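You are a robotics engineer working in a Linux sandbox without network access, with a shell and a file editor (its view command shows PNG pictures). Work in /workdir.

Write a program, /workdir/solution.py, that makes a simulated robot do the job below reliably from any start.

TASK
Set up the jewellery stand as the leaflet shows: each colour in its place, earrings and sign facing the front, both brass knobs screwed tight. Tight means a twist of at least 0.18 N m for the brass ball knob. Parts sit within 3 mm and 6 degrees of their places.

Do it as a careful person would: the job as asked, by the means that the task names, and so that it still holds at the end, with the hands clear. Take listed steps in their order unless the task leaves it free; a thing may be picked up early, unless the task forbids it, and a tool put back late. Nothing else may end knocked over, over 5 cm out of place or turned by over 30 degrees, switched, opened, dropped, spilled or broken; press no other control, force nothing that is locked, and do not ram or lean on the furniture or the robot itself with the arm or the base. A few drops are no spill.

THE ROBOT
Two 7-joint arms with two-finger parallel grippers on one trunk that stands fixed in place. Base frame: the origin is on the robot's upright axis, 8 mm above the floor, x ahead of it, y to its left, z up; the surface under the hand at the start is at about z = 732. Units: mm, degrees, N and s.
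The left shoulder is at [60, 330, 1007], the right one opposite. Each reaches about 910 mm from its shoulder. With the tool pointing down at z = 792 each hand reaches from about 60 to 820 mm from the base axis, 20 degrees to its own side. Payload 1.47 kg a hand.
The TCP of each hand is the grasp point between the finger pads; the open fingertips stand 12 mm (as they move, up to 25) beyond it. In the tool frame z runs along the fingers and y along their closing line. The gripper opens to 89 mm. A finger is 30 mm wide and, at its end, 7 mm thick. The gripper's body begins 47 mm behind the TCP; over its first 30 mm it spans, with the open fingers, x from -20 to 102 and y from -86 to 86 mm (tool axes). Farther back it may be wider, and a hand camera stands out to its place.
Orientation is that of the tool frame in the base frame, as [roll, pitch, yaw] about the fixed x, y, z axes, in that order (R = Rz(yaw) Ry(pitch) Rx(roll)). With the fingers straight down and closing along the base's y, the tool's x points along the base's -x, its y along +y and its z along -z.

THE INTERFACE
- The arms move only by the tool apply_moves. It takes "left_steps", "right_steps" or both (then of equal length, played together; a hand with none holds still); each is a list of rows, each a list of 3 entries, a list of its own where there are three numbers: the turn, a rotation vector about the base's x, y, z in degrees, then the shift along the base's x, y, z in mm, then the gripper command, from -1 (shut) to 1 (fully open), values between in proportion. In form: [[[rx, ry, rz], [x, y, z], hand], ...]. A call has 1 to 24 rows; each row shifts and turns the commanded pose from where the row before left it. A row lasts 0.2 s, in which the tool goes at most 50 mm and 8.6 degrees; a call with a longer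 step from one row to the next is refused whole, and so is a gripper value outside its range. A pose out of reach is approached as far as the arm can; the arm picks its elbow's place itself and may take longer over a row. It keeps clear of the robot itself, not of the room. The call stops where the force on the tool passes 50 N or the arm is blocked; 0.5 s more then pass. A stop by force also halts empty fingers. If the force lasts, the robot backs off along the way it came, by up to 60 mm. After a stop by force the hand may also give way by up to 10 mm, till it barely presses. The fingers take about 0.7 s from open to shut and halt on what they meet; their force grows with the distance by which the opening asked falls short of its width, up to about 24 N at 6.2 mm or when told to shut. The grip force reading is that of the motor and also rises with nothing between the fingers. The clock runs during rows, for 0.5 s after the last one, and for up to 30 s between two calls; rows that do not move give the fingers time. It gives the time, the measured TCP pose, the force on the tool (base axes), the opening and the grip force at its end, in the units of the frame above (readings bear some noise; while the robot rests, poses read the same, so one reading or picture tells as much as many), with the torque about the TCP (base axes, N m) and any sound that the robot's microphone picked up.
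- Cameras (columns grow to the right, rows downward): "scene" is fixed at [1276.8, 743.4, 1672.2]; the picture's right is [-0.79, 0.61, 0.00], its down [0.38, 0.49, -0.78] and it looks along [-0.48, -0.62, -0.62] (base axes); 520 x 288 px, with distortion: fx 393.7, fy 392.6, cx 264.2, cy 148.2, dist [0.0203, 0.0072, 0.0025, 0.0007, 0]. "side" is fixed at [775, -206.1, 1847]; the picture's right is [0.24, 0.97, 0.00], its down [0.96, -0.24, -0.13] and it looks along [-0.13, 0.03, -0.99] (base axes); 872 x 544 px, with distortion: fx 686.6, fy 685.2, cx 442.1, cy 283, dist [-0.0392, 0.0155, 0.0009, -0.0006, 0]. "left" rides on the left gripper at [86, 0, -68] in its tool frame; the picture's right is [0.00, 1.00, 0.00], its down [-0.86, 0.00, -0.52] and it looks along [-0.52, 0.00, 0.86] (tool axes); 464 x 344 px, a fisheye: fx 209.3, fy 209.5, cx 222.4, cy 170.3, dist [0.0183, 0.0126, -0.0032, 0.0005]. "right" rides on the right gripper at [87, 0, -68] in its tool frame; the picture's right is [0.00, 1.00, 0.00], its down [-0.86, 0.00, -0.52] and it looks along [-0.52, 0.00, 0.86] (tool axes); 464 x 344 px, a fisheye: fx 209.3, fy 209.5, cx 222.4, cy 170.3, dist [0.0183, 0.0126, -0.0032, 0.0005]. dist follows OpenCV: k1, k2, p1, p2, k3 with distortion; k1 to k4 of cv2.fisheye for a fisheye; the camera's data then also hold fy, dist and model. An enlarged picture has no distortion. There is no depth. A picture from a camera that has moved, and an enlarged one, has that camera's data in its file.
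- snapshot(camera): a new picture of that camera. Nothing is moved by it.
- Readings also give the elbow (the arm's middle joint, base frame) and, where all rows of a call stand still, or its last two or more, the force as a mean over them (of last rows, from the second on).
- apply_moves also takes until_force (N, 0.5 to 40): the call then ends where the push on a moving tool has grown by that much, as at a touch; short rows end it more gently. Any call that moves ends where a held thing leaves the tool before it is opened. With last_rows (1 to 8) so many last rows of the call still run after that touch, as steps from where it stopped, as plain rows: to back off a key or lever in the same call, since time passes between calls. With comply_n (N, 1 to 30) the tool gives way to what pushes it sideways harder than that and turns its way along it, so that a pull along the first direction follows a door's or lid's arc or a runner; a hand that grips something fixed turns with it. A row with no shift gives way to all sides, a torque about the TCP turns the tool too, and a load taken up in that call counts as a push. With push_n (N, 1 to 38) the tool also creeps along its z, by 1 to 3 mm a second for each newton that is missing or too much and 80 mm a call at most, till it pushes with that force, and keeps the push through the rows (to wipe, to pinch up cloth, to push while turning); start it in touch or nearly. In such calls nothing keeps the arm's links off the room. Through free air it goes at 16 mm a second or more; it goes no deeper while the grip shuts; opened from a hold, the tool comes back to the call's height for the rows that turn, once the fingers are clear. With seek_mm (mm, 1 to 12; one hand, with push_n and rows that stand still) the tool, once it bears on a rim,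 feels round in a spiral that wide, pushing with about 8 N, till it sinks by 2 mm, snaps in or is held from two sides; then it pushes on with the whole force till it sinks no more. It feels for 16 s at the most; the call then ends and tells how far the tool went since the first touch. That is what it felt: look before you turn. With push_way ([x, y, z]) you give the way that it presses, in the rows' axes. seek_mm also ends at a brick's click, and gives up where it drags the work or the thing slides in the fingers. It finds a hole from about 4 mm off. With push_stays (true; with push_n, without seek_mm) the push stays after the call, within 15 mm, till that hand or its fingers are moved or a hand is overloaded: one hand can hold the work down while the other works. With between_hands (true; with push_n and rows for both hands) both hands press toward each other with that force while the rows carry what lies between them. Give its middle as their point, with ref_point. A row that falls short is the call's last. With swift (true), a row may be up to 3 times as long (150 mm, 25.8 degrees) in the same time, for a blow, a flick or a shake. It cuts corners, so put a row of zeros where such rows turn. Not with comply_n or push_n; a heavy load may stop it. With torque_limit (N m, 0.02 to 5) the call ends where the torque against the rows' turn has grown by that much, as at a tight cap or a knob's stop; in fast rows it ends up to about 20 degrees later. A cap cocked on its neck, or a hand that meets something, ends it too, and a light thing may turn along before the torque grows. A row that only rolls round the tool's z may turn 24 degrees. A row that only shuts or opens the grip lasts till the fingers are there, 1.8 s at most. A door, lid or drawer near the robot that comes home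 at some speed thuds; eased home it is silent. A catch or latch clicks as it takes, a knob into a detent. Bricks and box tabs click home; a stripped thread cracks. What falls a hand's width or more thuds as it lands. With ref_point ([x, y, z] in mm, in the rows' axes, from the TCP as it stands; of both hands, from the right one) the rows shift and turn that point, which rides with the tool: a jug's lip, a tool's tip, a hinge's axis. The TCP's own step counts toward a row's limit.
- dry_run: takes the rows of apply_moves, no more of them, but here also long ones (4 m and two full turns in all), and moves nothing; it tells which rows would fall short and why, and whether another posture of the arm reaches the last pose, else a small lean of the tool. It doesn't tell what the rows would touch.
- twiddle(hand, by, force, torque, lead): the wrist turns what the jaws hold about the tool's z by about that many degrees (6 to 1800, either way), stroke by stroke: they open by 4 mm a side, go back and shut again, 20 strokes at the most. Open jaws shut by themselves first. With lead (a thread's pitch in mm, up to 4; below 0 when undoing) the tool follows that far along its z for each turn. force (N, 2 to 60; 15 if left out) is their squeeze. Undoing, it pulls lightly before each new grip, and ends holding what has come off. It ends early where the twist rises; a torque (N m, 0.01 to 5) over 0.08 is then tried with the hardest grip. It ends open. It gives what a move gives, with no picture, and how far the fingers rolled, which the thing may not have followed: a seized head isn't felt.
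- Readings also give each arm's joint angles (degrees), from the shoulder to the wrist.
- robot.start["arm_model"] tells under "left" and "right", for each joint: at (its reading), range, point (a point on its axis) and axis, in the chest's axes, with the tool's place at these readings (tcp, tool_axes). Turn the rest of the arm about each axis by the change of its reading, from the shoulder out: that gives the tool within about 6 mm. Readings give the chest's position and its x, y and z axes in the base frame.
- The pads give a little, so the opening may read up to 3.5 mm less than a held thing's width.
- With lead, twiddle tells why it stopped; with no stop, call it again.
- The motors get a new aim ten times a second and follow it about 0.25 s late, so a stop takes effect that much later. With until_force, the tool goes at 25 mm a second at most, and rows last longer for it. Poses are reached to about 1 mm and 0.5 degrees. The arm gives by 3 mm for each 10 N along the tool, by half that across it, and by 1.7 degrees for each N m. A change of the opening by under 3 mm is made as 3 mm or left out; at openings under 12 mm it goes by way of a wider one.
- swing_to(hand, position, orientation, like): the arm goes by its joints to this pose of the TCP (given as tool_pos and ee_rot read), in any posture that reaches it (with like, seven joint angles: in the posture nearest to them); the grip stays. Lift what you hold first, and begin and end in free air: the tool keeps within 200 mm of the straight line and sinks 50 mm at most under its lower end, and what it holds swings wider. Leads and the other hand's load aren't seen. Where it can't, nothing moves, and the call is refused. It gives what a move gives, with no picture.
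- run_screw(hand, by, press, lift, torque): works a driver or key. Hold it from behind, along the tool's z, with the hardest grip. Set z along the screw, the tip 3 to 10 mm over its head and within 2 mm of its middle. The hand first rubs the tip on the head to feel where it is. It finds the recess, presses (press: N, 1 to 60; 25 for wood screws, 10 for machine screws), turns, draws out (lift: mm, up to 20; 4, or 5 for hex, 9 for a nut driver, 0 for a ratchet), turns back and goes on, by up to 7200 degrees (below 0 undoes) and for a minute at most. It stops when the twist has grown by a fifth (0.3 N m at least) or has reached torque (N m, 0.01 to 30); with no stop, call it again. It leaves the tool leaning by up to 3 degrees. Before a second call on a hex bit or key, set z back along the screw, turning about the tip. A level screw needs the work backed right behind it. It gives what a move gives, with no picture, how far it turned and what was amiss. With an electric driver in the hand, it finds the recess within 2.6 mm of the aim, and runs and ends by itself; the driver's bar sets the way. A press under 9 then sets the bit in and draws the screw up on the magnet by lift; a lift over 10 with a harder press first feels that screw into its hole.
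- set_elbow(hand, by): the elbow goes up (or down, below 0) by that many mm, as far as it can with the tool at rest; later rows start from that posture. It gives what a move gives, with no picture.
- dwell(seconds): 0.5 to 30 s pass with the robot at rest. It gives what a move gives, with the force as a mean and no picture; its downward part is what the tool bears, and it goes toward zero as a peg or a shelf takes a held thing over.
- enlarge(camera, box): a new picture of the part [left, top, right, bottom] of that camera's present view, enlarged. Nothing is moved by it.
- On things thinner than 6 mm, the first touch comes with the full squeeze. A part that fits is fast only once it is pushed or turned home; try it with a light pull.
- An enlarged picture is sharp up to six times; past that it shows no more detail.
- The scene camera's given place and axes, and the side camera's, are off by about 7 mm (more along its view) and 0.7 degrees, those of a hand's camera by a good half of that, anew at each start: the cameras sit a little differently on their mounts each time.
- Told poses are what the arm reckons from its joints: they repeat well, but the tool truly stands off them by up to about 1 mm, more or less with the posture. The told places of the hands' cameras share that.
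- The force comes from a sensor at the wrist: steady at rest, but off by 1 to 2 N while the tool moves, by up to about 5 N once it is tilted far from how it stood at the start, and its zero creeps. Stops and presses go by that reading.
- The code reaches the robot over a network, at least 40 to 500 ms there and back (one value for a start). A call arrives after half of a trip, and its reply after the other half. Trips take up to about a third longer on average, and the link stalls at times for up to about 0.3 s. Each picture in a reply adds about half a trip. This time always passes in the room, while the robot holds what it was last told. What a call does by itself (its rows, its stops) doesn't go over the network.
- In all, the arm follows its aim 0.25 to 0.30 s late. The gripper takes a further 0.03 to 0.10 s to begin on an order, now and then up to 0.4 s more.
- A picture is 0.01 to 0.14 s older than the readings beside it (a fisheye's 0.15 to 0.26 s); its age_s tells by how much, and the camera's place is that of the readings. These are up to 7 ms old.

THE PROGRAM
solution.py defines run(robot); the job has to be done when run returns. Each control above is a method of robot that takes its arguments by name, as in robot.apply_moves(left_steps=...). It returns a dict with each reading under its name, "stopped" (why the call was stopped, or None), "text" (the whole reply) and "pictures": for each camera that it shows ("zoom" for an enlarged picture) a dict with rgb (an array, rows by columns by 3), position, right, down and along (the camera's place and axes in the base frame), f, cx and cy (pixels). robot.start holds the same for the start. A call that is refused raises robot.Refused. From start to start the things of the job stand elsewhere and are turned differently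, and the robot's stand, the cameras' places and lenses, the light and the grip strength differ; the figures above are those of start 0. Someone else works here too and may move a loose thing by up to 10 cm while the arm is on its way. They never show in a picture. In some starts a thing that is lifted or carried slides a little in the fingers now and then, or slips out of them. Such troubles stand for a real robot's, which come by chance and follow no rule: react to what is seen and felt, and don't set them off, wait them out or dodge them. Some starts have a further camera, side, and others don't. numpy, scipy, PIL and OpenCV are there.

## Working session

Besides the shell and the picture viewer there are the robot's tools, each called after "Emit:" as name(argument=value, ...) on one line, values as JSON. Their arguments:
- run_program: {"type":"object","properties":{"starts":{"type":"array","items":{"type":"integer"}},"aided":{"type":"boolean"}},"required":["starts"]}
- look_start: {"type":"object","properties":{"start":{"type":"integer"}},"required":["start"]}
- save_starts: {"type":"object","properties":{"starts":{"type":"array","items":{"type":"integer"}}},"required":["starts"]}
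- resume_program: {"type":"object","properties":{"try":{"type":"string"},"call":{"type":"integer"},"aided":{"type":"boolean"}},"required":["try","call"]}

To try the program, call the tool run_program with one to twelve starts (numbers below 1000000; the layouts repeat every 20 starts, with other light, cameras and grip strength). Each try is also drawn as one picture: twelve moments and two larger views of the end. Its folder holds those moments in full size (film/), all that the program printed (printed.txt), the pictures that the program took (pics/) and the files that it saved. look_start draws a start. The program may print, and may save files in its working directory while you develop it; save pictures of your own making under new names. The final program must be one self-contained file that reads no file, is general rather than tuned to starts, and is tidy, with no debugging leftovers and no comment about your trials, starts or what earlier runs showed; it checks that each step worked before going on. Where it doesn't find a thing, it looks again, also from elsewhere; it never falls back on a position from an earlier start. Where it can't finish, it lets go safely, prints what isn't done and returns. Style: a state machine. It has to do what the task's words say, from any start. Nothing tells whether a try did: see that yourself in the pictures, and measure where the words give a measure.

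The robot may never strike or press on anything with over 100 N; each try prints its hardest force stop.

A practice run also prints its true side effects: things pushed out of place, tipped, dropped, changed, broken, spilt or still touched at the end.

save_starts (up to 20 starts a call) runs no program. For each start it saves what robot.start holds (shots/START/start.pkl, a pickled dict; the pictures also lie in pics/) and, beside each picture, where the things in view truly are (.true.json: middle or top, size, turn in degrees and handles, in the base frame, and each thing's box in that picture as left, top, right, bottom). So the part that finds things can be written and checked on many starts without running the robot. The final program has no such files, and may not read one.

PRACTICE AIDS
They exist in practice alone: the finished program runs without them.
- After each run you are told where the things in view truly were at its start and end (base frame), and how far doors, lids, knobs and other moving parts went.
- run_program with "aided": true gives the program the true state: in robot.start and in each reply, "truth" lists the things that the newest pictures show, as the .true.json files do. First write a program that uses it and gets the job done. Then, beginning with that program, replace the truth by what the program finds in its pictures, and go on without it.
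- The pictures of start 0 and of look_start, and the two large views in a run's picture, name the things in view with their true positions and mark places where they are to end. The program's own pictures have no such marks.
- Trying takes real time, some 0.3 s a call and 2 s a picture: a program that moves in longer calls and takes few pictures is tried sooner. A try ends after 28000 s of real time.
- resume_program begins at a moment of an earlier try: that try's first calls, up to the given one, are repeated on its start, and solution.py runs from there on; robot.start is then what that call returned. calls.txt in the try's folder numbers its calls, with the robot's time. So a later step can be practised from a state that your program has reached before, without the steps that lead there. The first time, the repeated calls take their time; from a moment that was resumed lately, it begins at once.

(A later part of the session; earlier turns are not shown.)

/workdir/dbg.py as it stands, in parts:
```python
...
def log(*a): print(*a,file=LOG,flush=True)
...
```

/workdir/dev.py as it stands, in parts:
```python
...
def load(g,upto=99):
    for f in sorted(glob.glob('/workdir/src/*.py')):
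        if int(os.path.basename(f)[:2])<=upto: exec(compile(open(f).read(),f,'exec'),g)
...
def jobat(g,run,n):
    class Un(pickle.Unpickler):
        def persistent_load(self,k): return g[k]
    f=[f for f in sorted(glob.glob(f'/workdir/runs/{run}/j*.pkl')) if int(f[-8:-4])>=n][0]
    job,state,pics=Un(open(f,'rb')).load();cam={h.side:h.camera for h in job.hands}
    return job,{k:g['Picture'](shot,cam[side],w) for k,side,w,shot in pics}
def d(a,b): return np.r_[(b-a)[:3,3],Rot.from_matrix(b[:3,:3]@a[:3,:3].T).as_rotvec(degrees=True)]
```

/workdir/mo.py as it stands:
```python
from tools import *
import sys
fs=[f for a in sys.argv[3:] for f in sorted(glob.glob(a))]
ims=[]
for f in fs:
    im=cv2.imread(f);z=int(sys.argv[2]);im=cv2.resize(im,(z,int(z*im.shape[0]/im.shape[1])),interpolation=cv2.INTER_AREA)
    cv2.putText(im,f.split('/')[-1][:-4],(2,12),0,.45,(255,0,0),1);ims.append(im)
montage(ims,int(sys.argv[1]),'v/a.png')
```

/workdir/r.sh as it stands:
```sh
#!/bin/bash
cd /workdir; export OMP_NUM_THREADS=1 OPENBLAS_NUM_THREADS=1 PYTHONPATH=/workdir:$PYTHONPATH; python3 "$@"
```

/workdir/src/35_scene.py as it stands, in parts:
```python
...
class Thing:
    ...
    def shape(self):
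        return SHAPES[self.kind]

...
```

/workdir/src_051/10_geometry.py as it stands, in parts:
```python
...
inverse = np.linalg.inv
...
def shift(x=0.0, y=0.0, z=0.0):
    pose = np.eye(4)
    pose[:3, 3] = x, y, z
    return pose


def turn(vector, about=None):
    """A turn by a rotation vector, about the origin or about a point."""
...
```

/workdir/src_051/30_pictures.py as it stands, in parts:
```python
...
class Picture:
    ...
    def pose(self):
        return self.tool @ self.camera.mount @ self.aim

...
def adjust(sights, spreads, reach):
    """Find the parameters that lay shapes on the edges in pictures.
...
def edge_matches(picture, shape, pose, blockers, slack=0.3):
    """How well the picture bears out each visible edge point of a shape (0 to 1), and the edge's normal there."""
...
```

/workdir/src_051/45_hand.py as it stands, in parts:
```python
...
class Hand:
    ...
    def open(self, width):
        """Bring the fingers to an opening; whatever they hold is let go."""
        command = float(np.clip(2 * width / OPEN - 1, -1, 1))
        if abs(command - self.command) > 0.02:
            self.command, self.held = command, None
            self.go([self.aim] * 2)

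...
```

```bash
cd /workdir && sed -n '/^839/,/^875/p;/^942/,/^967/p;/^1038/,/verify_sign0 True/p' runs/057_start311/log.txt | cut -c1-150; python3 mo.py 5 380 'runs/057_start311/o084[2-7]*' 'runs/057_start311/o0863*' 'runs/057_start311/o094[5-9]*' 'runs/057_start312/o0095*' 'runs/057_start312/o0098*' 'runs/057_start312/o012[5-7]*' 'runs/057_start312/o0213*'; ls runs/057_start311/o08[4-6]* runs/057_start311/o094* runs/057_start312/o009* runs/057_start312/o012* | xargs -n1 basename | tr '\n' ' '
```

```text
839 grasp_sign0 2.7 25.1 [-0.5 -1.5 -1.7] 0s
   regrip True [ 3.7  1.1 -3.  -0.9  4.2 -0.2] sup 0.76
843 align_sign0 0s
   regrip False [ 0.6  0.1  0.4 -0.4 -0.1 -0.9] sup 0.67
   press [-1.4 -1.2 -0.7] [-0.6 -1.3  6.2]
   press [-0.9  0.  -0.2] [ 1.2 -2.6  5.4]
852 seat_sign0 CARRY [-4.7  0.3 36.2  1.6 -1.3 -0.2] [ 1.  -0.9 -1.2] 0s
   regrip False [-0.2  0.6 -0.4 -1.5 -0.1 -0.5] sup 0.66
   press [ 0.3  1.  -0.8] [ 1.4 -0.6  5.9]
   press [ 0.1  0.6 -0.4] [1.1 0.8 6.5]
861 seat_sign0 CARRY [-1.3  2.5 37.5 -1.2  1.1 -0.6] [ 1.1 -1.4 -1.3] 0s
   regrip True [ 7.4  1.1 -3.  -1.7 -2.3 -0.4] sup 0.62
864 align_sign0 0s
   regrip True [  7.    1.2 -10.7  -1.5   2.   -0.6] sup 0.65
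   press [-7.   1.4 -0.7] [-1.1 -1.5  4.3]
   press [-0.8  0.5 -0.1] [ 0.6 -2.6  4.6]
   press [ 0.8 -0.3  0.1] [ 0.1 -0.4  6.7]
872 seat_sign0 RELEASE [-5.1  2.2 30.8 -1.9 -4.4  2. ] [ 0.1 -0.4  6.7] 0s
   fit find_in black sign 0.25 [-1.5 -3.2  0.1 -1.6 -5.3  0.1]
875 verify_sign0 False [0. 0. 0.] [ 0. -0. -0.] lean -0.0 [('pink', 6), ('blue', 6), ('yell', 6)] 1s
942 grasp_sign0 2.7 24.7 [-0.7 -1.5 -2. ] 0s
   regrip True [ 8.8  1.1 -6.4 -0.6 -2.6 -0.1] sup 0.79
946 align_sign0 0s
   regrip False [-0.3 -0.1  0.3 -0.5 -0.2  0.3] sup 0.64
   press [-0.5  1.4  0.4] [0.5 0.2 6.5]
   press [-0.8 -0.1  0.1] [ 1.5 -0.4  6.6]
   press [ 0.2 -0.4 -0.1] [ 2.4 -1.6  5.3]
956 seat_sign0 CARRY [-1.3  1.6 43.2 -0.8 -0.3  0. ] [ 1.9 -1.1 -1.3] 0s
   regrip True [ 3.6  1.5  2.  -0.6 -2.3 -0.1] sup 0.69
959 align_sign0 0s
   regrip False [ 2.1  1.3 -0.4 -0.3  0.7 -0.3] sup 0.88
   press [-1.3  1.8  0.2] [ 1.6 -0.3  5.4]
   press [-0.2  0.1  0.1] [ 1.8 -1.8  6.1]
   press [-0.1 -0.6 -0.1] [ 2.1 -1.6  5.6]
967 seat_sign0 RELEASE [-1.3  0.8 24.2 -1.7 -1.4 -0.3] [ 2.1 -1.6  5.6] 0s
1038 locate_sign0 black sign [768.5 272.7 770. ] tilt 3 [-2.   0.2  0. ] 2s
1038 plan_sign0 left cost 14.1 GRASP goal lean 13/13 tilt 0 19 19 0s
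1045 grasp_sign0 2.7 24.5 [-0.4 -1.5 -1.7] 0s
   regrip False [-0.5  0.8  0.1 -0.7 -0.5 -0.4] sup 0.76
   press [ -0.1   0.4 -15.4] [ 1.7 -2.3  5.1]
1051 seat_sign0 RELEASE [ 0.2  0.5 -0.   0.3  0.3  0.1] [ 1.7 -2.3  5.1] 0s
   fit find_in black sign 0.82 [-0.3 -0.5  0.3 -0.8  0.9 -0.1]
1054 verify_sign0 True [-0.2  0.1  0.3] [ 1.1 -0.7 -0.1] lean -0.6 [('pink', 6), ('blue', 6), ('yell', 6)] 1s
o0842_align_sign0.png o0843_align_sign0.png o0845_align_sign0.png o0846_align_sign0.png o0854_align_sign0.png o0855_align_sign0.png o0863_align_sign0.png o0864_align_sign0.png o0866_align_sign0.png o0867_align_sign0.png o0945_align_sign0.png o0946_align_sign0.png o0948_align_sign0.png o0949_align_sign0.png o0095_align_post1.png o0096_align_post1.png o0098_align_post1.png o0099_align_post1.png o0126_align_post1.png o0127_align_post1.png 
```

View /workdir/v/a.png

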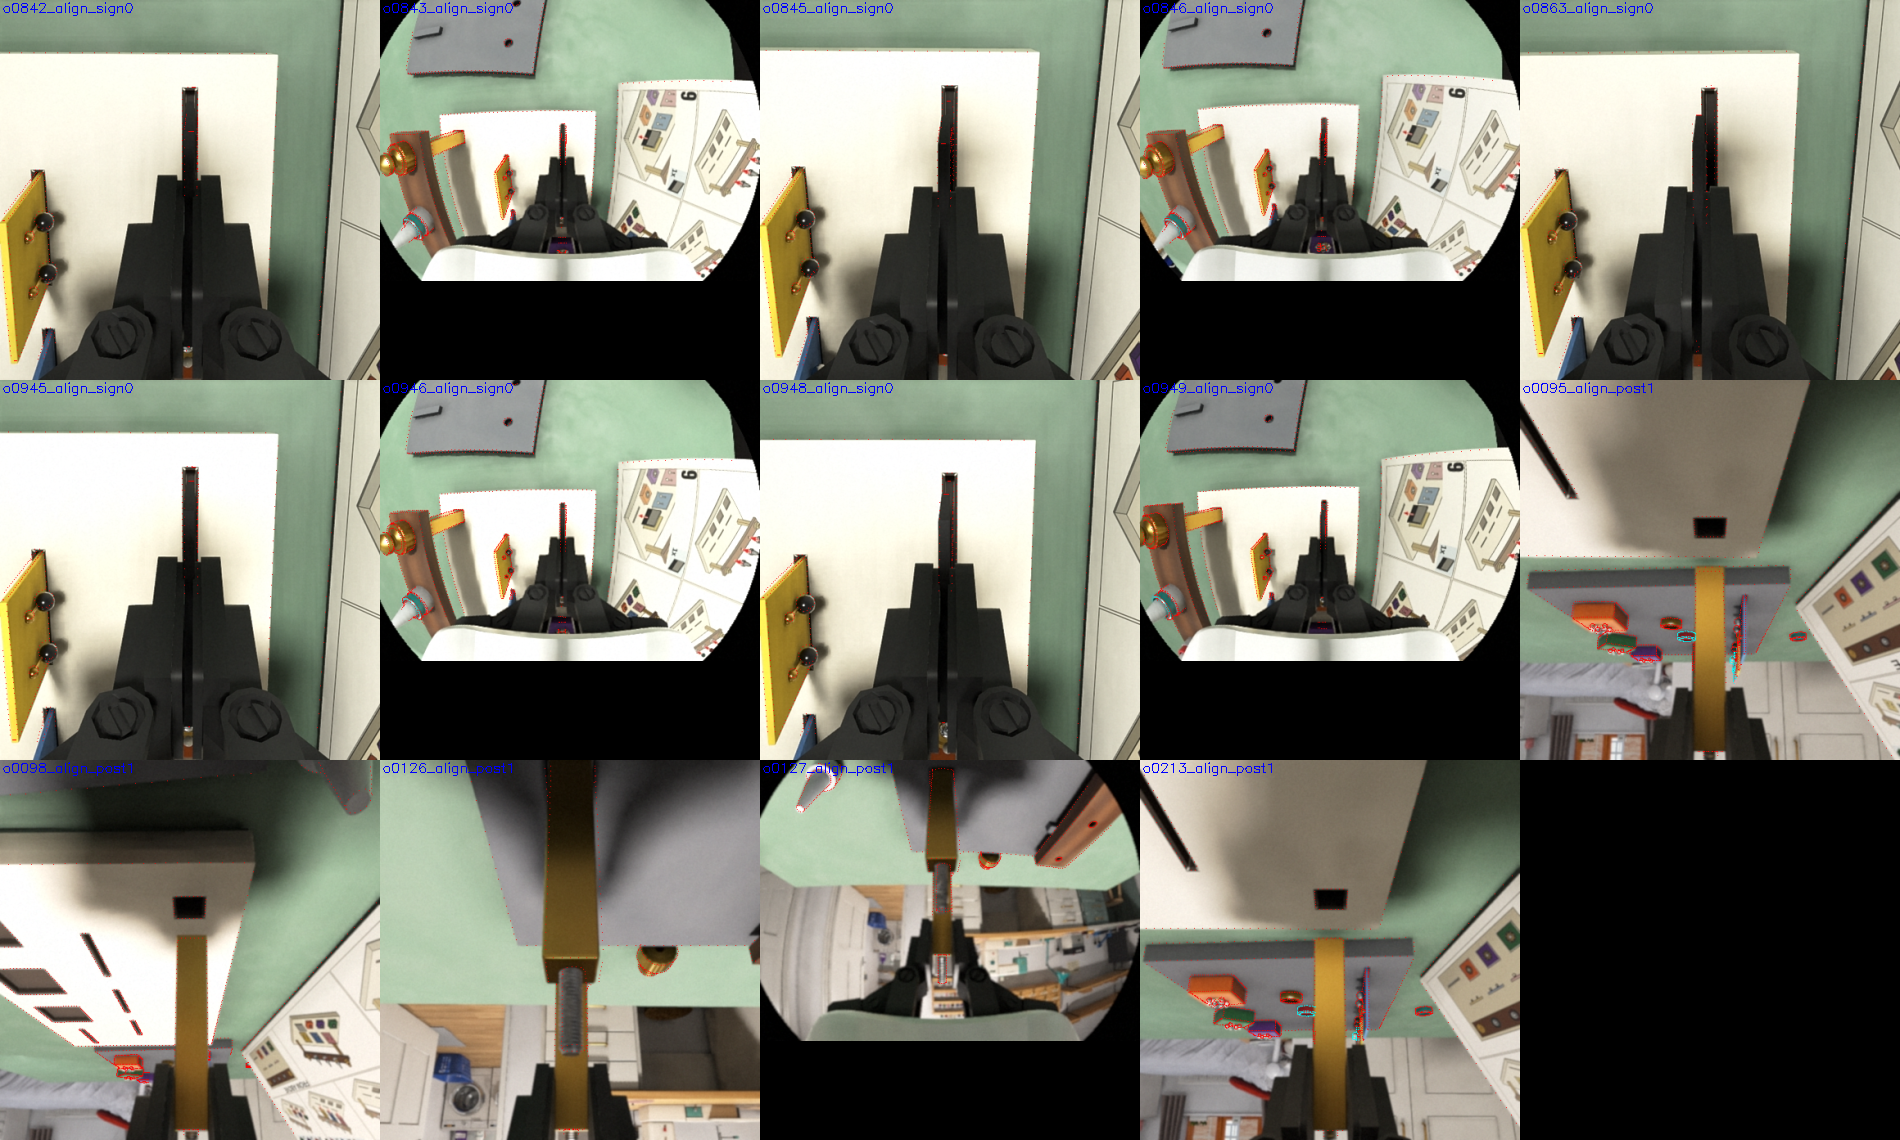

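```bash
cd /workdir && cat > m66.py <<'E'
from dev import *
load(globals())
for run,n0,n in [('057_start312',94,96),('057_start312',212,214),('057_start312',97,99)]:
    job,_=jobat(globals(),run,n0);j2,pics=jobat(globals(),run,n);picture=pics[n-1];self=job.hand
    part, tool, solids = self.held, self.tool, self.scene.solids(self.held);m=shift(*part.shape.middle)
    def fitted(tilt, reach, spreads):
        def pose_of(values): return tool @ shift(*values[:3]) @ turn(values[3:] + tilt * Y, 15 * Z) @ self.grip
        return pose_of(adjust([(picture, part.shape, pose_of, solids)], spreads, reach))
    def show(t,pose):
        ma,no=edge_matches(picture,part.shape,pose,solids);print('  ',t,d(self.grip@m,inverse(tool)@pose@m),'mean %.2f across %.1f'%(ma.mean(),ma@no[:,1]**2))
    print(run,n,'tool x',tool[:3,0]);show('snug',fitted(0, 2.5, [0.3, 0.3, 0.3, 1, 0.15, 1]))
    for t in(0,8,-8):
        for r in(4,10): show((t,r),fitted(t,r,[6,1,6,1,8,1]))
    for r in(4,10): show(('shift',r),fitted(0,r,[6,1,6,1,.15,1]))
E
./r.sh m66.py; python3 - <<'E'
import glob,re,collections
C=collections.defaultdict(lambda:[0,0,0])
for f in sorted(glob.glob('/workdir/runs/0[45]*/log.txt')):
    k=None
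    for l in open(f):
        m=re.match(r'\d+ plan_(\w+?)[\dX] .*GRASP.*lean (\d+)/(\d+)',l)
        if m: k=(m[1],int(m[3])//15*15);C[k][0]+=1;first=[1,1]
        if k and re.match(r'\d+ seat_\w+ CARRY',l) and first[0]: C[k][1]+=1;first[0]=0
        if k and 'regrip True' in l and first[1]: C[k][2]+=1;first[1]=0
print({k:v for k,v in sorted(C.items())})
E
```

```text
057_start312 96 tool x [ 0.01 -0.68 -0.73]
   snug [-0.03  0.26  0.26 -0.19 -0.03 -0.49] mean 0.67 across 9.2
   (0, 4) [-2.73  0.32  2.73  0.19  1.15 -0.34] mean 0.89 across 10.0
   (0, 10) [-2.73  0.32  2.72  0.19  1.14 -0.35] mean 0.89 across 10.1
   (8, 4) [-0.97  0.35  1.24 -0.16  9.29  0.11] mean 0.60 across 10.4
   (8, 10) [ 7.21 -0.36 -6.11  0.58 14.33 -1.11] mean 0.52 across 10.2
   (-8, 4) [-1.69  0.36  0.97  0.19 -6.39 -0.43] mean 0.72 across 13.8
   (-8, 10) [-2.31  0.33  2.33  0.18  0.21 -0.36] mean 0.88 across 10.0
   ('shift', 4) [-2.22  0.33  2.23  0.18  0.   -0.36] mean 0.88 across 10.0
   ('shift', 10) [-2.22  0.32  2.24  0.17  0.   -0.36] mean 0.88 across 10.0
057_start312 214 tool x [ 0.01 -0.73 -0.68]
   snug [ 0.08 -0.21  0.29  0.41 -0.01 -0.43] mean 0.57 across 6.6
   (0, 4) [-3.12 -0.27  3.    0.27  1.47 -0.42] mean 0.83 across 9.8
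   (0, 10) [-3.13 -0.27  3.01  0.27  1.49 -0.42] mean 0.83 across 9.8
   (8, 4) [ 0.45 -0.77  0.42  0.43  5.71 -0.15] mean 0.56 across 11.2
   (8, 10) [ 0.45 -0.77  0.42  0.43  5.71 -0.15] mean 0.56 across 11.2
   (-8, 4) [-2.29 -0.24  1.55  0.31 -5.96 -0.47] mean 0.66 across 12.3
   (-8, 10) [-2.59 -0.27  2.53  0.28  0.36 -0.44] mean 0.83 across 10.1
   ('shift', 4) [-2.4  -0.27  2.37  0.27  0.   -0.44] mean 0.80 across 9.8
   ('shift', 10) [-2.4  -0.27  2.37  0.28  0.   -0.44] mean 0.80 across 10.1
057_start312 99 tool x [ 0.   -0.76 -0.65]
   snug [-0.01 -0.42 -0.13  0.03  0.01  0.12] mean 0.67 across 8.1
   (0, 4) [ 1.05 -0.65  0.55 -0.26  3.9   0.55] mean 0.89 across 11.6
   (0, 10) [ 1.05 -0.65  0.56 -0.26  3.91  0.55] mean 0.89 across 11.6
   (8, 4) [ 0.76 -0.66  0.85 -0.26  4.48  0.55] mean 0.89 across 11.5
   (8, 10) [ 4.83 -0.74 -2.31  0.16 15.29 -0.3 ] mean 0.52 across 11.2
   (-8, 4) [ 1.33 -0.65  0.27 -0.27  3.37  0.53] mean 0.89 across 11.6
   (-8, 10) [ 1.34 -0.65  0.26 -0.27  3.35  0.54] mean 0.89 across 11.5
   ('shift', 4) [ 3.18 -0.59 -1.64 -0.32  0.02  0.36] mean 0.87 across 27.4
   ('shift', 10) [ 3.18 -0.58 -1.64 -0.32  0.02  0.36] mean 0.87 across 27.4
{('bridge', 0): [26, 0, 0], ('bridge', 15): [9, 0, 0], ('bridge', 30): [9, 2, 0], ('bridge', 45): [11, 0, 0], ('card', 0): [131, 0, 4], ('card', 15): [37, 1, 3], ('card', 30): [19, 1, 1], ('card', 45): [16, 2, 2], ('cone', 0): [97, 1, 2], ('cone', 15): [28, 0, 0], ('cone', 30): [34, 0, 2], ('cone', 45): [7, 0, 0], ('knob', 0): [73, 4, 1], ('knob', 15): [49, 6, 0], ('knob', 30): [6, 0, 0], ('knob', 45): [6, 0, 0], ('pad', 0): [55, 0, 4], ('pad', 15): [82, 0, 3], ('pad', 30): [7, 0, 0], ('pad', 45): [12, 0, 1], ('pad', 60): [11, 0, 0], ('post', 0): [73, 1, 4], ('post', 15): [20, 0, 3], ('post', 30): [1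, 0, 1], ('post', 45): [5, 2, 4], ('ring', 0): [96, 0, 1], ('ring', 15): [24, 0, 2], ('sign', 0): [49, 0, 0], ('sign', 15): [14, 2, 3], ('sign', 30): [7, 0, 0], ('sign', 45): [13, 3, 3]}
```

```bash
cd /workdir && ls && wc -l src/*.py && cat src/50_plan.py
```

```text
base0.py
build.py
chk.py
data
dbg.py
dev.py
dims.py
e1.py
e2.py
e3.py
e4.py
ed.py
fin.py
final_051.py
m1.py
m10.py
m11.py
m12.py
m13.py
m14.py
m15.py
m16.py
m17.py
m18.py
m19.py
m2.py
m20.py
m21.py
m22.py
m23.py
m24.py
m25.py
m26.py
m27.py
m28.py
m29.py
m2b.py
m3.py
m30.py
m31.py
m32.py
m33.py
m34.py
m35.py
m36.py
m37.py
m38.py
m39.py
m4.py
m40.py
m41.py
m42.py
m43.py
m44.py
m45.py
m46.py
m47.py
m48.py
m49.py
m5.py
m50.py
m51.py
m52.py
m53.py
m54.py
m55.py
m56.py
m57.py
m58.py
m59.py
m6.py
m60.py
m61.py
m62.py
m63.py
m64.py
m65.py
m66.py
m7.py
m8.py
m9.py
mo.py
o0.txt
o1.txt
pics
r.sh
runs
shapes.pkl
shots
solution.py
src
src_035
src_036
src_042
src_044
src_047
src_048
src_049
src_050
src_050b
src_051
src_old1
start0
t1.py
t2.py
t3.py
t4.py
t5.py
t6.py
t7.py
t8.py
tools.py
v
x.py
xdrop.py
xdrop2.py
   232 src/10_geometry.py
   214 src/20_kit.py
   329 src/30_pictures.py
   434 src/35_scene.py
    95 src/40_arm.py
   330 src/45_hand.py
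   460 src/50_plan.py
   126 src/55_look.py
   417 src/60_job.py
  2637 total
# ---------------------------------------------------------------------------
# Planning: which hand takes a part how, and where it is set down on the way
# ---------------------------------------------------------------------------

State = enum.Enum("State", "SURVEY CHOOSE LOCATE PLAN APPROACH PULL DRAG GRASP CARRY ALIGN SEAT SET_DOWN RELEASE "
                           "VERIFY NUDGE MOUNT SCREW TIGHTEN INSPECT RECOVER FINISH")

LEAST_ROOM = 0.9
HOVER = 45.0
RUN_UP = 9.0  # How far beside its slot a finger comes down to push a leaning plate.

# How parts are pinched: the part's tilt as in RESTS, the height of the pinched spot along its z, the
# closing axis, the width, how far the fingers reach down past that spot, and a cost.
PINCHES = {
    "post": [(0, 74, Y, 14, 14, 0), (90, 58, Y, 14, 5.5, 1)],
    "bridge": [(0, 7, X, 42, 5.6, 0)],
    "knob": [(0, 8.5, Y, KNOB_WIDTH, 6, 0), (0, 22, Y, 16, 4.5, 3), (100, 6.3, Y, KNOB_WIDTH, 8, 1)],
    "cone": [(0, 16, Y, 25, 5.5, 0), (0, 32, Y, 14, 6, 5), (106, 14.5, Y, 25, 9, 1)],
    "ring": [(0, 5.5, Y, 23, 4.2, 0), (50, 4, Y, 23, 5, 1), (90, 4, Y, 23, 6, 1)],
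    "card": [(0, 58, X, 2.4, 8, 0), (0, 61, X, 2.4, 5, 0.5),
             (-90, 48, Y, 50, 0.9, 12), (-90, 16, Y, 50, 0.9, 12), (-90, 32, X, 64, 0.9, 12),
             (90, 46, Y, 50, 3, 12), (90, 18, Y, 50, 3, 12), (90, 32, X, 64, 3, 12)],
    "pad": [(0, 12, Y, 39.6, 5.5, 0), (90, 8, Y, 39.6, 4, 1), (180, 6, Y, 39.6, 6, 1)],
    "sign": [(0, 42, Y, 58, 12, 0), (0, 44, X, 3, 10, 12),
             (-90, 40, Y, 58, 1.2, 12), (-90, 12, Y, 58, 1.2, 12), (-90, 26, X, 52, 1.2, 12),
             (90, 40, Y, 58, 1.2, 12), (90, 12, Y, 58, 1.2, 12), (90, 26, X, 52, 1.2, 12)],
}
# How far from the middle of the pads the pinched spot may be.
ASIDES = {"bridge": (8, 16), "card": (8, 16), "pad": (9, 17, 24), "sign": (9, 18)}

# The tilts from which a part falls onto its base when it is let go.
RIGHTING = {"cone": (18, 28, 36), "knob": (15, 30), "ring": (15, 30, 45), "pad": (20, 40, 55)}


@dataclass(eq=False)
class Grasp:
    pose: np.ndarray
    width: float
    cost: float = 0.0
    plain: bool = False
    axial: bool = False


@dataclass(eq=False)
class Station:
    """A place for a part: the pose in which it comes to rest, and those in which it may be taken or let go."""

    pose: np.ndarray
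    variants: list
    seat: bool = False
    goal: bool = False


@dataclass
class Reach:
    """A way to reach a station: which of its variants, as seen from its pose, and how far the fingers open."""

    cost: float
    station: Station
    variant: np.ndarray
    opening: float


@dataclass
class Move:
    """A hand's move with a part, which it grasps and carries, pulls from behind, or drags by its top."""

    hand: Hand
    grasp: Grasp
    pick: Reach
    put: Reach
    manner: State = State.GRASP
    doubt: float = 0.0

    @property
    def cost(self):
        return self.grasp.cost + self.pick.cost + self.put.cost + self.doubt

    def resembles(self, other):
        """In how many respects two moves of one hand are alike: in their grasp, and in where they end."""
        alike = (norm(turn_between(self.grasp.pose, other.grasp.pose)) < 8,
                 norm((self.put.station.pose - other.put.station.pose)[:3, 3]) < 100)
        return sum(alike) * (self.hand is other.hand)


@functools.lru_cache(maxsize=None)
def grasps(kind):
    """The poses of the tool in a part's frame: at several leans, with the part at the pads' middle or sides."""
    result = []
    for tilt, height, across, width, below, cost in PINCHES[kind]:
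        leans = both_ways(range(7, 62 if tilt and kind in SLOTTED else 50, 6 if kind in (*SLOTTED, "pad") else 10))
        sides, tip = (0, 180) if tilt or SYMMETRY[kind] >= 180 else (0,), finger_tip(width)
        pad = np.array(list(itertools.product(np.arange(-14.5, 15), [width / 2 - 0.6], tip - np.arange(0.5, 38))))
        for side, lean, aside in itertools.product(sides, leans, both_ways(ASIDES.get(kind, (5, 9.5)))):
            sine, cosine = np.sin(np.radians(lean)), np.cos(np.radians(lean))
            depth = (below - 12.7 * abs(sine) - aside * sine - 3 * (1 - cosine)) / cosine
            tool = pointing_down([0, 0, 0], heading(across) - 90 + side, lean) @ shift(-aside, 0, depth - tip)
            tool = shift(z=height) @ turn(-tilt * Y) @ tool
            if SYMMETRY[kind]:
                area = (SHAPES[kind].distance(apply(tool, pad)) < 0).sum()
                firm = area > (24 if below > 3 else 2)
                frailty = 50 / max(area, 1) + 1.2 * abs(aside) / SHAPES[kind].radius
            else:
                firm = depth > (2.5 if tilt else 0.8)
                frailty = 0.06 * abs(aside) + 1.5 * max(0, 1 - depth * cosine / below)
            if firm and SHAPES[kind].distance(apply(tool, [CAMERA_PLACE]))[0] > 35:
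                result.append(Grasp(tool, width, cost + frailty, not cost, not (lean or aside)))
    return result


@functools.lru_cache(maxsize=None)
def touches(kind, side):
    """The poses of the tool in a plate's frame in which a fingertip touches its top, at the front (1) or back (-1)."""
    (face, _, top), result = SHAPES[kind].corners[0].max(0), []
    for opening, azimuth, lean in itertools.product((20, 40), range(0, 360, 30), both_ways(range(7, 50, 7))):
        tool, corners = pointing_down([0, 0, 0], azimuth, lean), hand_shape(opening).corners[0]
        finger = np.linspace(corners[:, None], corners[None], 60).reshape(-1, 3)
        heights = apply(tool, finger)[:, 2]
        tip = finger[heights < heights.min() + 5]
        tips = [apply(tool, tip * [1, sign, 1]) * [side, 1, 1] for sign in (1, -1)]
        inner, outer = sorted(tips, key=lambda points: points[0, 0])
        for points in [inner] + [outer] * int(outer[:, 0].min() - inner[:, 0].max() > RUN_UP + 5):
            front = points[points[:, 0] < points[:, 0].min() + 0.1].mean(0)
            result += [Grasp(shift(side * (face - front[0]), y - front[1], top - heights.min() - 5) @ tool, opening,
                             (points is inner) + 2 * bool(azimuth % 90) + abs(y) / 20) for y in both_ways((10, 18))]
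    return tuple(result)


class Planner:
    """Finds the next move of a part. It shuns moves like those that have failed before."""

    def __init__(self, scene, hands, part, failed=()):
        self.scene, self.hands, self.part, self.kind, self.failed = scene, hands, part, part.kind, failed
        self.source = self.station(part.pose, step=6, seat=scene.seat_of(part.kind, part.pose) is not None)
        self.fallen_plate = self.kind in SLOTTED and bool(tilt_of(part.pose) > 45)
        self.stray_plate = self.fallen_plate and (self.source.seat or self.off_tray(self.source) > 0)
        self.loose_card = self.kind == "card" and self.source.seat and not self.fallen_plate
        if self.loose_card:  # Closing fingers can take the lean out of it.
            lean = np.degrees(np.arcsin(part.pose[2, 0]))
            self.source.variants = [(turn(by * Y, 5 * Z), abs(lean - by) / 3) for by in (lean, lean / 2, 0)]
        self.candidates = functools.lru_cache(maxsize=None)(self.within_reach)
        self.reach = functools.lru_cache(maxsize=None)(self.best_reach)

    def station(self, pose, cost=0.0, step=15, **flags):
        yaws = range(0, 360, SYMMETRY[self.kind] or step)
        if self.kind == "bridge":  # It is too long to be swung round in front of the leaflet.
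            yaws = [180 * (pose[:3, 0] @ self.part.pose[:3, 0] < 0)]
        return Station(pose, [(turn(yaw * Z), cost) for yaw in yaws], **flags)

    def off_tray(self, station):
        """How far a station lies beyond the edge of the part's tray."""
        tray = self.scene.tray_of(self.kind)
        middle = apply(inverse(tray.pose) @ station.pose, self.part.shape.middle)
        return float(norm(np.maximum(np.abs(middle) - tray.shape.half_size, 0)[:2]))

    def righting(self, pose):
        """A station at which the part may also be let go tilted, to fall onto its base."""
        station, base = self.station(pose), self.part.shape.corners[0]
        for yaw, tilt, spin in itertools.product(range(0, 360, SYMMETRY[self.kind] or 30), RIGHTING[self.kind],
                                                 range(0, 360, SYMMETRY[self.kind] or 360)):
            tilted = turn(yaw * Z) @ turn(tilt * Y, base[:, 2].min() / 2 * Z) @ turn(spin * Z)
            lift = base[:, 2].min() - apply(tilted, base if self.kind == "cone" else self.part.shape.cloud)[:, 2].min()
            station.variants += [(shift(z=lift + fall) @ tilted, (tilt / 25) ** 2 + fall / 3) for fall in (1, 4, 8)]
        return station

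    def free_seats(self):
        """Stations at the empty seats in the part's tray and on the stand."""
        scene, kind, stations = self.scene, self.kind, []
        sockets = np.array([seat[:2, 3] for seat in scene.tray_seats("post")])
        for seat in scene.seats(kind):
            in_tray = scene.board_under(seat) is not scene.plinth
            usable = in_tray or (scene.borne(kind, seat) and kind not in ("bridge", "knob"))
            if usable and not scene.in_the_way(self.part, way_into(kind, seat)):
                wide = kind == "cone" and norm(sockets - seat[:2, 3]).min() < 1
                cost = in_tray * (4 if kind == "card" else 1)
                stations.append(self.righting(seat) if wide else self.station(seat, cost, seat=True))
                if self.fallen_plate:
                    stations.append(self.station(seat @ turn(180 * Z), cost, seat=True))
        return stations

    def clear_spots(self):
        """Poses on the table, the trays and the plinth with level, bare ground all round."""
        scene, radius = self.scene, self.part.shape.radius + 3
        marks = np.vstack([apply(board.pose, np.r_[board.shape.points, board.shape.skin]) for board in scene.boards])
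        for x, y in itertools.product((-200, -160, -120, -72, -28, 18, 60), range(-560, 561, 40)):
            point = apply(scene.row, [x, y, 0])
            point[2] = scene.ground(point[None])[0]
            above = point + np.outer([10, 50, 90], Z)
            if norm((marks - point)[:, :2]).min() > radius and all(
                    thing.shape.distance(apply(inverse(thing.pose), above)).min() > radius + 18
                    for thing in scene.known(self.part, *scene.boards)):
                yield shift(*point) @ turn(heading(scene.row[:3, 0]) * Z)

    def nearest_first(self, stations, *ends):
        points = np.array([end.pose[:3, 3] for end in (self.source, *ends)])
        return sorted(stations, key=lambda station: sum(norm(station.pose[:3, 3] - points) ** 1.2))

    def standing_spots(self):
        """Stations on bare ground. For the bridge there is room only on its tray, or next to it."""
        if self.kind == "bridge":
            poses = (self.laid_level(self.scene.tray_of("bridge").pose @ shift(x, y, TRAY_TOP) @ turn(yaw * Z))
                     for x in range(-150, 0, 20) for y in (-25, 0, 25) for yaw in both_ways((10, 20)))
            return [self.station(pose) for pose in poses
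                    if pose is not None and self.scene.room(self.part.shape, shift(z=9) @ pose, self.part) > 6]
        lying = tilt_of(self.source.pose) > 15 and self.kind in RIGHTING
        return [self.righting(pose) if lying else self.station(pose) for pose in self.clear_spots()]

    def lying_spots(self):
        """Stations at which the part lies on its side, pointing in various directions."""
        shape, spots = self.part.shape, self.nearest_first(map(self.station, self.clear_spots()))
        face_up = self.fallen_plate and self.source.pose[2, 0] > 0
        lying = centred(shape, turn(RESTS[self.kind][0 if face_up else 1][0] * Y), np.zeros(3))
        lying = shift(z=-apply(lying, shape.cloud)[:, 2].min()) @ lying
        spots = [spot for spot in spots if not self.off_tray(spot)][::2] * self.fallen_plate + spots[:40:5]
        return [self.station(spot.pose @ turn(yaw * Z) @ lying) for spot in spots for yaw in range(0, 360, 45)]

    def within_reach(self, station, hand, usable=None):
        """For each grasp: the variants of a station that the arm can reach, with their costs, the cheapest first."""
        usable = usable or [grasp for grasp in grasps(self.kind)
                            if not (station.goal and self.kind == "knob" and grasp.width < KNOB_WIDTH)]
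        variants, extras = map(np.array, zip(*station.variants))
        tools = station.pose @ variants[None] @ np.array([grasp.pose for grasp in usable])[:, None]
        leans = np.degrees(np.arccos(np.clip(-tools[..., 2, 2], -1, 1)))
        stretches = norm(tools[..., :3, 3] - 247 * tools[..., :3, 2] - hand.arm.shoulder)
        which = np.argwhere((leans < 62) & (stretches < LONGEST_STRETCH + 80) & (np.abs(tools[..., 2, 1]) < 0.55))
        result = {}
        if len(which):
            tools, leans = tools[tuple(which.T)], leans[tuple(which.T)]
            postures, strains = hand.arm.postures(tools, self.fallen_plate)
            gaps = self.scene.room_for_balls(*hand.arm.balls(postures), self.part) - 26 * (strains == AWKWARD)
            costs = strains + (leans / 30) ** 2 + extras[which[:, 1]] + np.interp(gaps, [6, 12, 25], [12, 2.2, 0])
            if self.kind in (*SLOTTED, "pad", "bridge"):  # A low camera sees these, or their places, poorly.
                costs += 4 * np.maximum(-tools[:, 2, 0], 0)
            costs[gaps < 6] = np.inf
            for index in np.argsort(costs)[:np.isfinite(costs).sum()]:
                result.setdefault(usable[which[index, 0]], []).append((costs[index], variants[which[index, 1]]))
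        return result

    def best_reach(self, station, hand, grasp, usable=None):
        """The cheapest way to reach a station with a grasp that leaves room for the hand, or None."""
        best, scene = None, self.scene if self.loose_card and station is self.source else self.scene.without(self.part)
        for cost, variant in self.candidates(station, hand, usable).get(grasp, []):
            if best and best.cost <= cost:
                break
            tool = station.pose @ variant @ grasp.pose
            for margin in (6, 10, 16):
                opening = max(13, round(grasp.width + margin))
                if self.scene.room(hand_shape(opening), tool, self.part, most=2) < LEAST_ROOM:
                    break
                gap = min(scene.room(hand_shape(opening), shift(z=z) @ tool, most=7) for z in (4, 25, HOVER))
                if gap < LEAST_ROOM or hand.arm.postures(shift(z=HOVER) @ tool, self.fallen_plate)[1][0] == np.inf:
                    continue
                total = cost + (16 - margin) / 10 + 4 * (1 - gap / 7) ** 2
                if not best or total < best.cost:
                    best = Reach(total, station, variant, opening)
        return best

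    def carry(self, source, target):
        """The cheapest single carry from one station to another, or None."""
        best, least = None, np.inf
        for hand in self.hands:
            picks = self.candidates(source, hand, None)
            puts = self.candidates(target, hand, None) if picks else {}
            bounds = [(g.cost + picks[g][0][0] + puts[g][0][0], g) for g in picks if g in puts]
            for bound, grasp in sorted(bounds, key=lambda entry: entry[0]):
                if least <= bound:
                    break
                pick = self.reach(source, hand, grasp)
                put = pick and self.reach(target, hand, grasp)
                if put:
                    move = Move(hand, grasp, pick, put)
                    move.doubt = 2 * sum(map(move.resembles, self.failed))
                    if move.cost < least:
                        best, least = move, move.cost
        return best

    def can_be_taken(self):
        return any(self.reach(self.source, hand, grasp)
                   for hand in self.hands for grasp in self.candidates(self.source, hand, None))

    def cost_onward(self, station, onward):
        """What it costs to go on from a station by way of one of some (cost, station) pairs; infinite if it cannot."""
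        rest = self.station(station.pose)
        moves = ((self.carry(rest, later), cost) for cost, later in onward)
        return min(itertools.islice((move.cost + cost for move, cost in moves if move), 2), default=np.inf)

    def first_carry(self, place):
        """The first carry of the shortest way to the part's place, or None."""
        source, goal, lying = self.source, self.station(place, seat=True, goal=True), tilt_of(self.source.pose) > 45
        if not self.can_be_taken():
            return None
        direct = self.carry(source, goal)
        if direct and direct.cost < 10:
            return direct
        ways, onward = [(direct.cost - 6, direct)] if direct else [], []
        waypoints = [station for station in self.free_seats() if not np.allclose(station.pose, place)]
        waypoints += self.standing_spots() if self.kind in (*STANDING, "bridge") else []
        waypoints = [station for station in self.nearest_first(waypoints, goal)
                     if norm((station.pose - source.pose)[:3, 3]) > 10 or tilt_of(source.pose) > 15
                     or self.kind in SLOTTED and station.pose[:3, 0] @ source.pose[:3, 0] < 0]
        for station in waypoints * (1 + self.fallen_plate):  # Stood up, a plate may have to go from slot to slot.
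            cost = self.cost_onward(station, [(0, goal)] + onward * self.fallen_plate)
            if cost < np.inf:
                onward.append((cost + 6, station))
                ways += [(first.cost + cost, first) for first in [self.carry(source, station)] if first]
            if len(ways) >= 5 or (len(onward) >= 12 and lying and not self.fallen_plate):
                break
        if min((cost for cost, _ in ways), default=np.inf) > 20 + 25 * self.fallen_plate:
            for station in waypoints + (self.lying_spots() if lying else []):
                first = self.carry(source, station)
                cost = self.cost_onward(station, onward if self.fallen_plate else onward[:6]) if first else np.inf
                if first and self.stray_plate and self.off_tray(station) < max(1, self.off_tray(source) - 60):
                    cost = min(cost, 200 + self.off_tray(station))
                ways += [(first.cost + cost, first)] if cost < np.inf else []
                if sum(cost < 200 for cost, _ in ways) >= 12:
                    break
        return min(ways, key=lambda way: way[0])[1] if ways else None

    def carry_aside(self, solids):
        """A carry that takes the part well away from some (shape, pose) pairs and from the plinth, or None."""
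        plinth, moves = self.scene.plinth, []
        spots = self.lying_spots() * self.fallen_plate if self.kind in SLOTTED else self.standing_spots()
        for station in self.nearest_first(self.free_seats()) + self.nearest_first(spots):
            solid = self.part.shape, station.pose
            if gap_between(solid, (plinth.shape, plinth.pose), 65) >= 65 \
                    and all(gap_between(solid, other, 32) >= 32 for other in solids):
                moves += filter(None, [self.carry(self.source, station)])
            if len(moves) >= 6:
                break
        return min(moves, key=lambda move: move.cost - 3 * move.put.station.seat, default=None)

    def put_down(self, hand, station):
        """A way to a station, or else to any free one, with the part as it now sits in the hand; or None."""
        grasp = Grasp(inverse(hand.grip), hand.width)
        others = self.free_seats() + (self.standing_spots() if self.kind in STANDING else [])
        return next(filter(None, (self.best_reach(one, hand, grasp, (grasp,))
                                  for one in [station, *self.nearest_first(others)])), None)

    def laid_level(self, pose):
        """The pose let down onto the ground, or None if the part might tip or catch on an edge there."""
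        shape, steps = self.part.shape, np.linspace(-1, 1, 41)
        half = np.abs(pose[2, :3]) < 0.7
        grid = np.array(list(itertools.product(*[steps if level else [0] for level in half])))
        heights = self.scene.ground(apply(pose, shape.middle + grid * (shape.half_size + 4)))
        bearing = grid[heights == heights.max()][:, half]
        drop = apply(pose, shape.cloud)[:, 2].min() - heights.max()
        if drop < -2 or max(*bearing.min(0), *-bearing.max(0)) > -0.25:
            return None
        return shift(z=-drop) @ pose

    def can_pass(self, hand, opening, tools, *but):
        postures, strains = hand.arm.postures(tools)
        return (strains.max() < np.inf and self.scene.room_for_balls(*hand.arm.balls(postures), *but).min() > 10
                and all(self.scene.room(hand_shape(opening), tool, *but) > 0 for tool in tools))

    def contacts(self, hand, opening, outward):
        """Poses of the tool with the fingertips behind the part, and then such with the fingertips on top of it."""
        part, fingers = self.part, hand_shape(opening)
        heights = apply(part.pose, part.shape.cloud)[:, 2]
        behind = [(0, min(8, np.ptp(heights) - 2))] * int(np.ptp(heights) > 7 and self.kind not in SLOTTED)
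        twists = both_ways((25, 50, 80) if self.kind in SLOTTED else ())
        for (nearer, depth), twist in itertools.product(behind + [(0, 0), (12, 0)], twists):
            for lean in range(0, 60, 4):
                tool = pointing_down(part.middle, heading(outward) + twist, lean)
                tip = min(apply(tool, fingers.corners[0] * [1, 0, 1]), key=lambda corner: corner[2])
                tool = shift(*[*part.middle[:2], heights.max() - depth] - nearer * outward - tip) @ tool
                while depth and gap_between((fingers, tool), (part.shape, part.pose), 2) < 2:
                    tool = shift(*outward) @ tool
                if self.can_pass(hand, opening, [shift(z=HOVER) @ tool, tool], part):
                    yield tool, State.PULL if depth else State.DRAG

    def slides(self, outward):
        """Motions that slide the part to level ground, the shortest first, with their bearings, costs and end poses."""
        part, bare, flat = self.part, self.scene.without(*self.scene.parts), self.part.pose
        pulls, bearings, yaws = range(18, 190, 12), [0], both_ways((10, 20))
        if self.kind in SLOTTED:
            pulls, bearings, yaws = (20, 35, 55, 80, 110, 150), range(0, 360, 30), both_ways((15, 30, 50))
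            flat = turn(swing(flat[:3, 0], np.copysign(1, flat[2, 0]) * Z), part.middle) @ flat
            flat[2, 3] += apply(part.pose, part.shape.cloud)[:, 2].min() - apply(flat, part.shape.cloud)[:, 2].min()
        for pull, bearing, yaw in itertools.product(pulls, bearings, yaws):
            motion = shift(*apply(turn(bearing * Z), -pull * outward)) @ turn(yaw * Z, part.middle)
            end = self.laid_level(motion @ flat) if np.radians(abs(yaw)) * part.shape.radius < 0.6 * pull else None
            if end is not None and all(bare.room(part.shape, shift(z=4) @ pose) > -1
                                       for pose in straight(part.pose, motion @ part.pose, 8)):
                yield motion, bearing, (pull + abs(yaw)) / 40, end

    def drag(self, place):
        """A move that slides the part to where it can be taken, or None."""
        scene, part, drags = self.scene, self.part, []
        rolls, seated = self.kind in ("knob", "cone"), self.source.seat and self.kind != "bridge"
        if rolls or seated or (self.fallen_plate and self.can_be_taken()):
            return None
        hand = min(self.hands, key=lambda one: norm(part.middle - one.arm.shoulder))
        outward = unit((part.middle - hand.arm.shoulder) * [1, 1, 0])
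        if self.kind not in SLOTTED:
            axes = part.pose[:3, :1 if self.kind == "bridge" else 3].T * [1, 1, 0]
            outward = unit(max([*axes, *-axes], key=lambda axis: axis @ outward))
        opening = round(min(60, 0.8 * part.shape.radius))
        contacts = list(self.contacts(hand, opening, outward))
        for motion, bearing, cost, end in self.slides(outward) if contacts else ():
            blockers = scene.in_the_way(part, way_along(part.pose, end))
            short = Planner(scene.without(part, *blockers), self.hands,
                            Thing(part.kind, part.colour, shift(*6 * outward * (not bearing)) @ end))
            onward = short.carry(short.source, short.station(place) if self.kind == "bridge" else short.source)
            for tool, manner in contacts if onward else ():
                if self.can_pass(hand, opening, straight(tool, motion @ tool, 15), part, *blockers):
                    cost += len(blockers) + onward.cost / 5 + 2 * (manner is State.DRAG)
                    pick = Reach(0, self.source, np.eye(4), opening)
                    put = Reach(cost, self.station(end), inverse(end) @ motion @ part.pose, opening)
                    drags.append(Move(hand, Grasp(inverse(part.pose) @ tool, opening), pick, put, manner))
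                    break
            if len(drags) >= 10:
                break
        return min(drags, key=lambda move: move.cost, default=None)

    def poke(self, place, side):
        """The hand and the touch with which a plate at its place is best pushed from the front (1) or back (-1)."""
        station, best, least = self.station(place), None, np.inf
        options = [(touch.cost + ways[0][0], hand, touch) for hand in self.hands
                   for touch, ways in self.within_reach(station, hand, touches(self.kind, side)).items()]
        for cost, hand, touch in sorted(options, key=lambda option: option[0]):
            if least <= cost:
                break
            tools = [place @ shift(side * x, 0, z) @ touch.pose
                     for x in (RUN_UP, -3.5 - 1.5 * side) for z in (0, 20, HOVER)]
            gap = min(self.scene.room(hand_shape(touch.width), tool, self.part, most=6) for tool in tools)
            if gap > LEAST_ROOM and cost + 6 - gap < least and (hand.arm.postures(tools)[1] < np.inf).all():
                best, least = (hand, touch), cost + 6 - gap
        if not best:
            raise Setback(f"no hand has room to straighten the {self.part}")
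        return best

    def stroke(self, place):
        """The hand and the run of its poses with which a knob at a place is screwed on fastest."""
        yaws, options = np.arange(0, -720, -7.5), []
        for hand, grasp in itertools.product(self.hands, [grasp for grasp in grasps(self.kind) if grasp.plain]):
            tools = [place @ turn(yaw * Z) @ grasp.pose for yaw in yaws[:48]]
            postures, strains = hand.arm.postures(tools)
            free = (strains < np.inf) & (self.scene.room_for_balls(*hand.arm.balls(postures), self.part) > 12)
            for index in np.flatnonzero(free):
                free[index] = self.scene.room(hand_shape(grasp.width + 14), tools[index], self.part, most=1) > 0
            run = []
            for index, yaw in enumerate(yaws):
                smooth = abs(postures[index % 48, 6] - postures[index % 48 - 1, 6]) < 30
                run = (run * int(smooth) + [yaw]) * int(free[index % 48])
                options.append((len(run) * (1 + 2 * grasp.axial) - 4 * grasp.cost, hand, grasp, run))
        _, hand, grasp, run = max(options, key=lambda option: option[0])
        if len(run) < 4:
            raise Setback("no hand has room to turn the knob")
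        return hand, [place @ turn(yaw * Z) @ grasp.pose for yaw in (run[::3] if grasp.axial else run)]


def way_into(kind, seat):
    """The poses through which a part comes down into a seat."""
    return [shift(z=z) @ seat for z in np.arange(0, FITS[kind][1] + 26, 12)]


def way_along(start, end):
    """The poses through which a part is dragged."""
    return straight(shift(z=(end - start)[2, 3]) @ start, end, 15)
```

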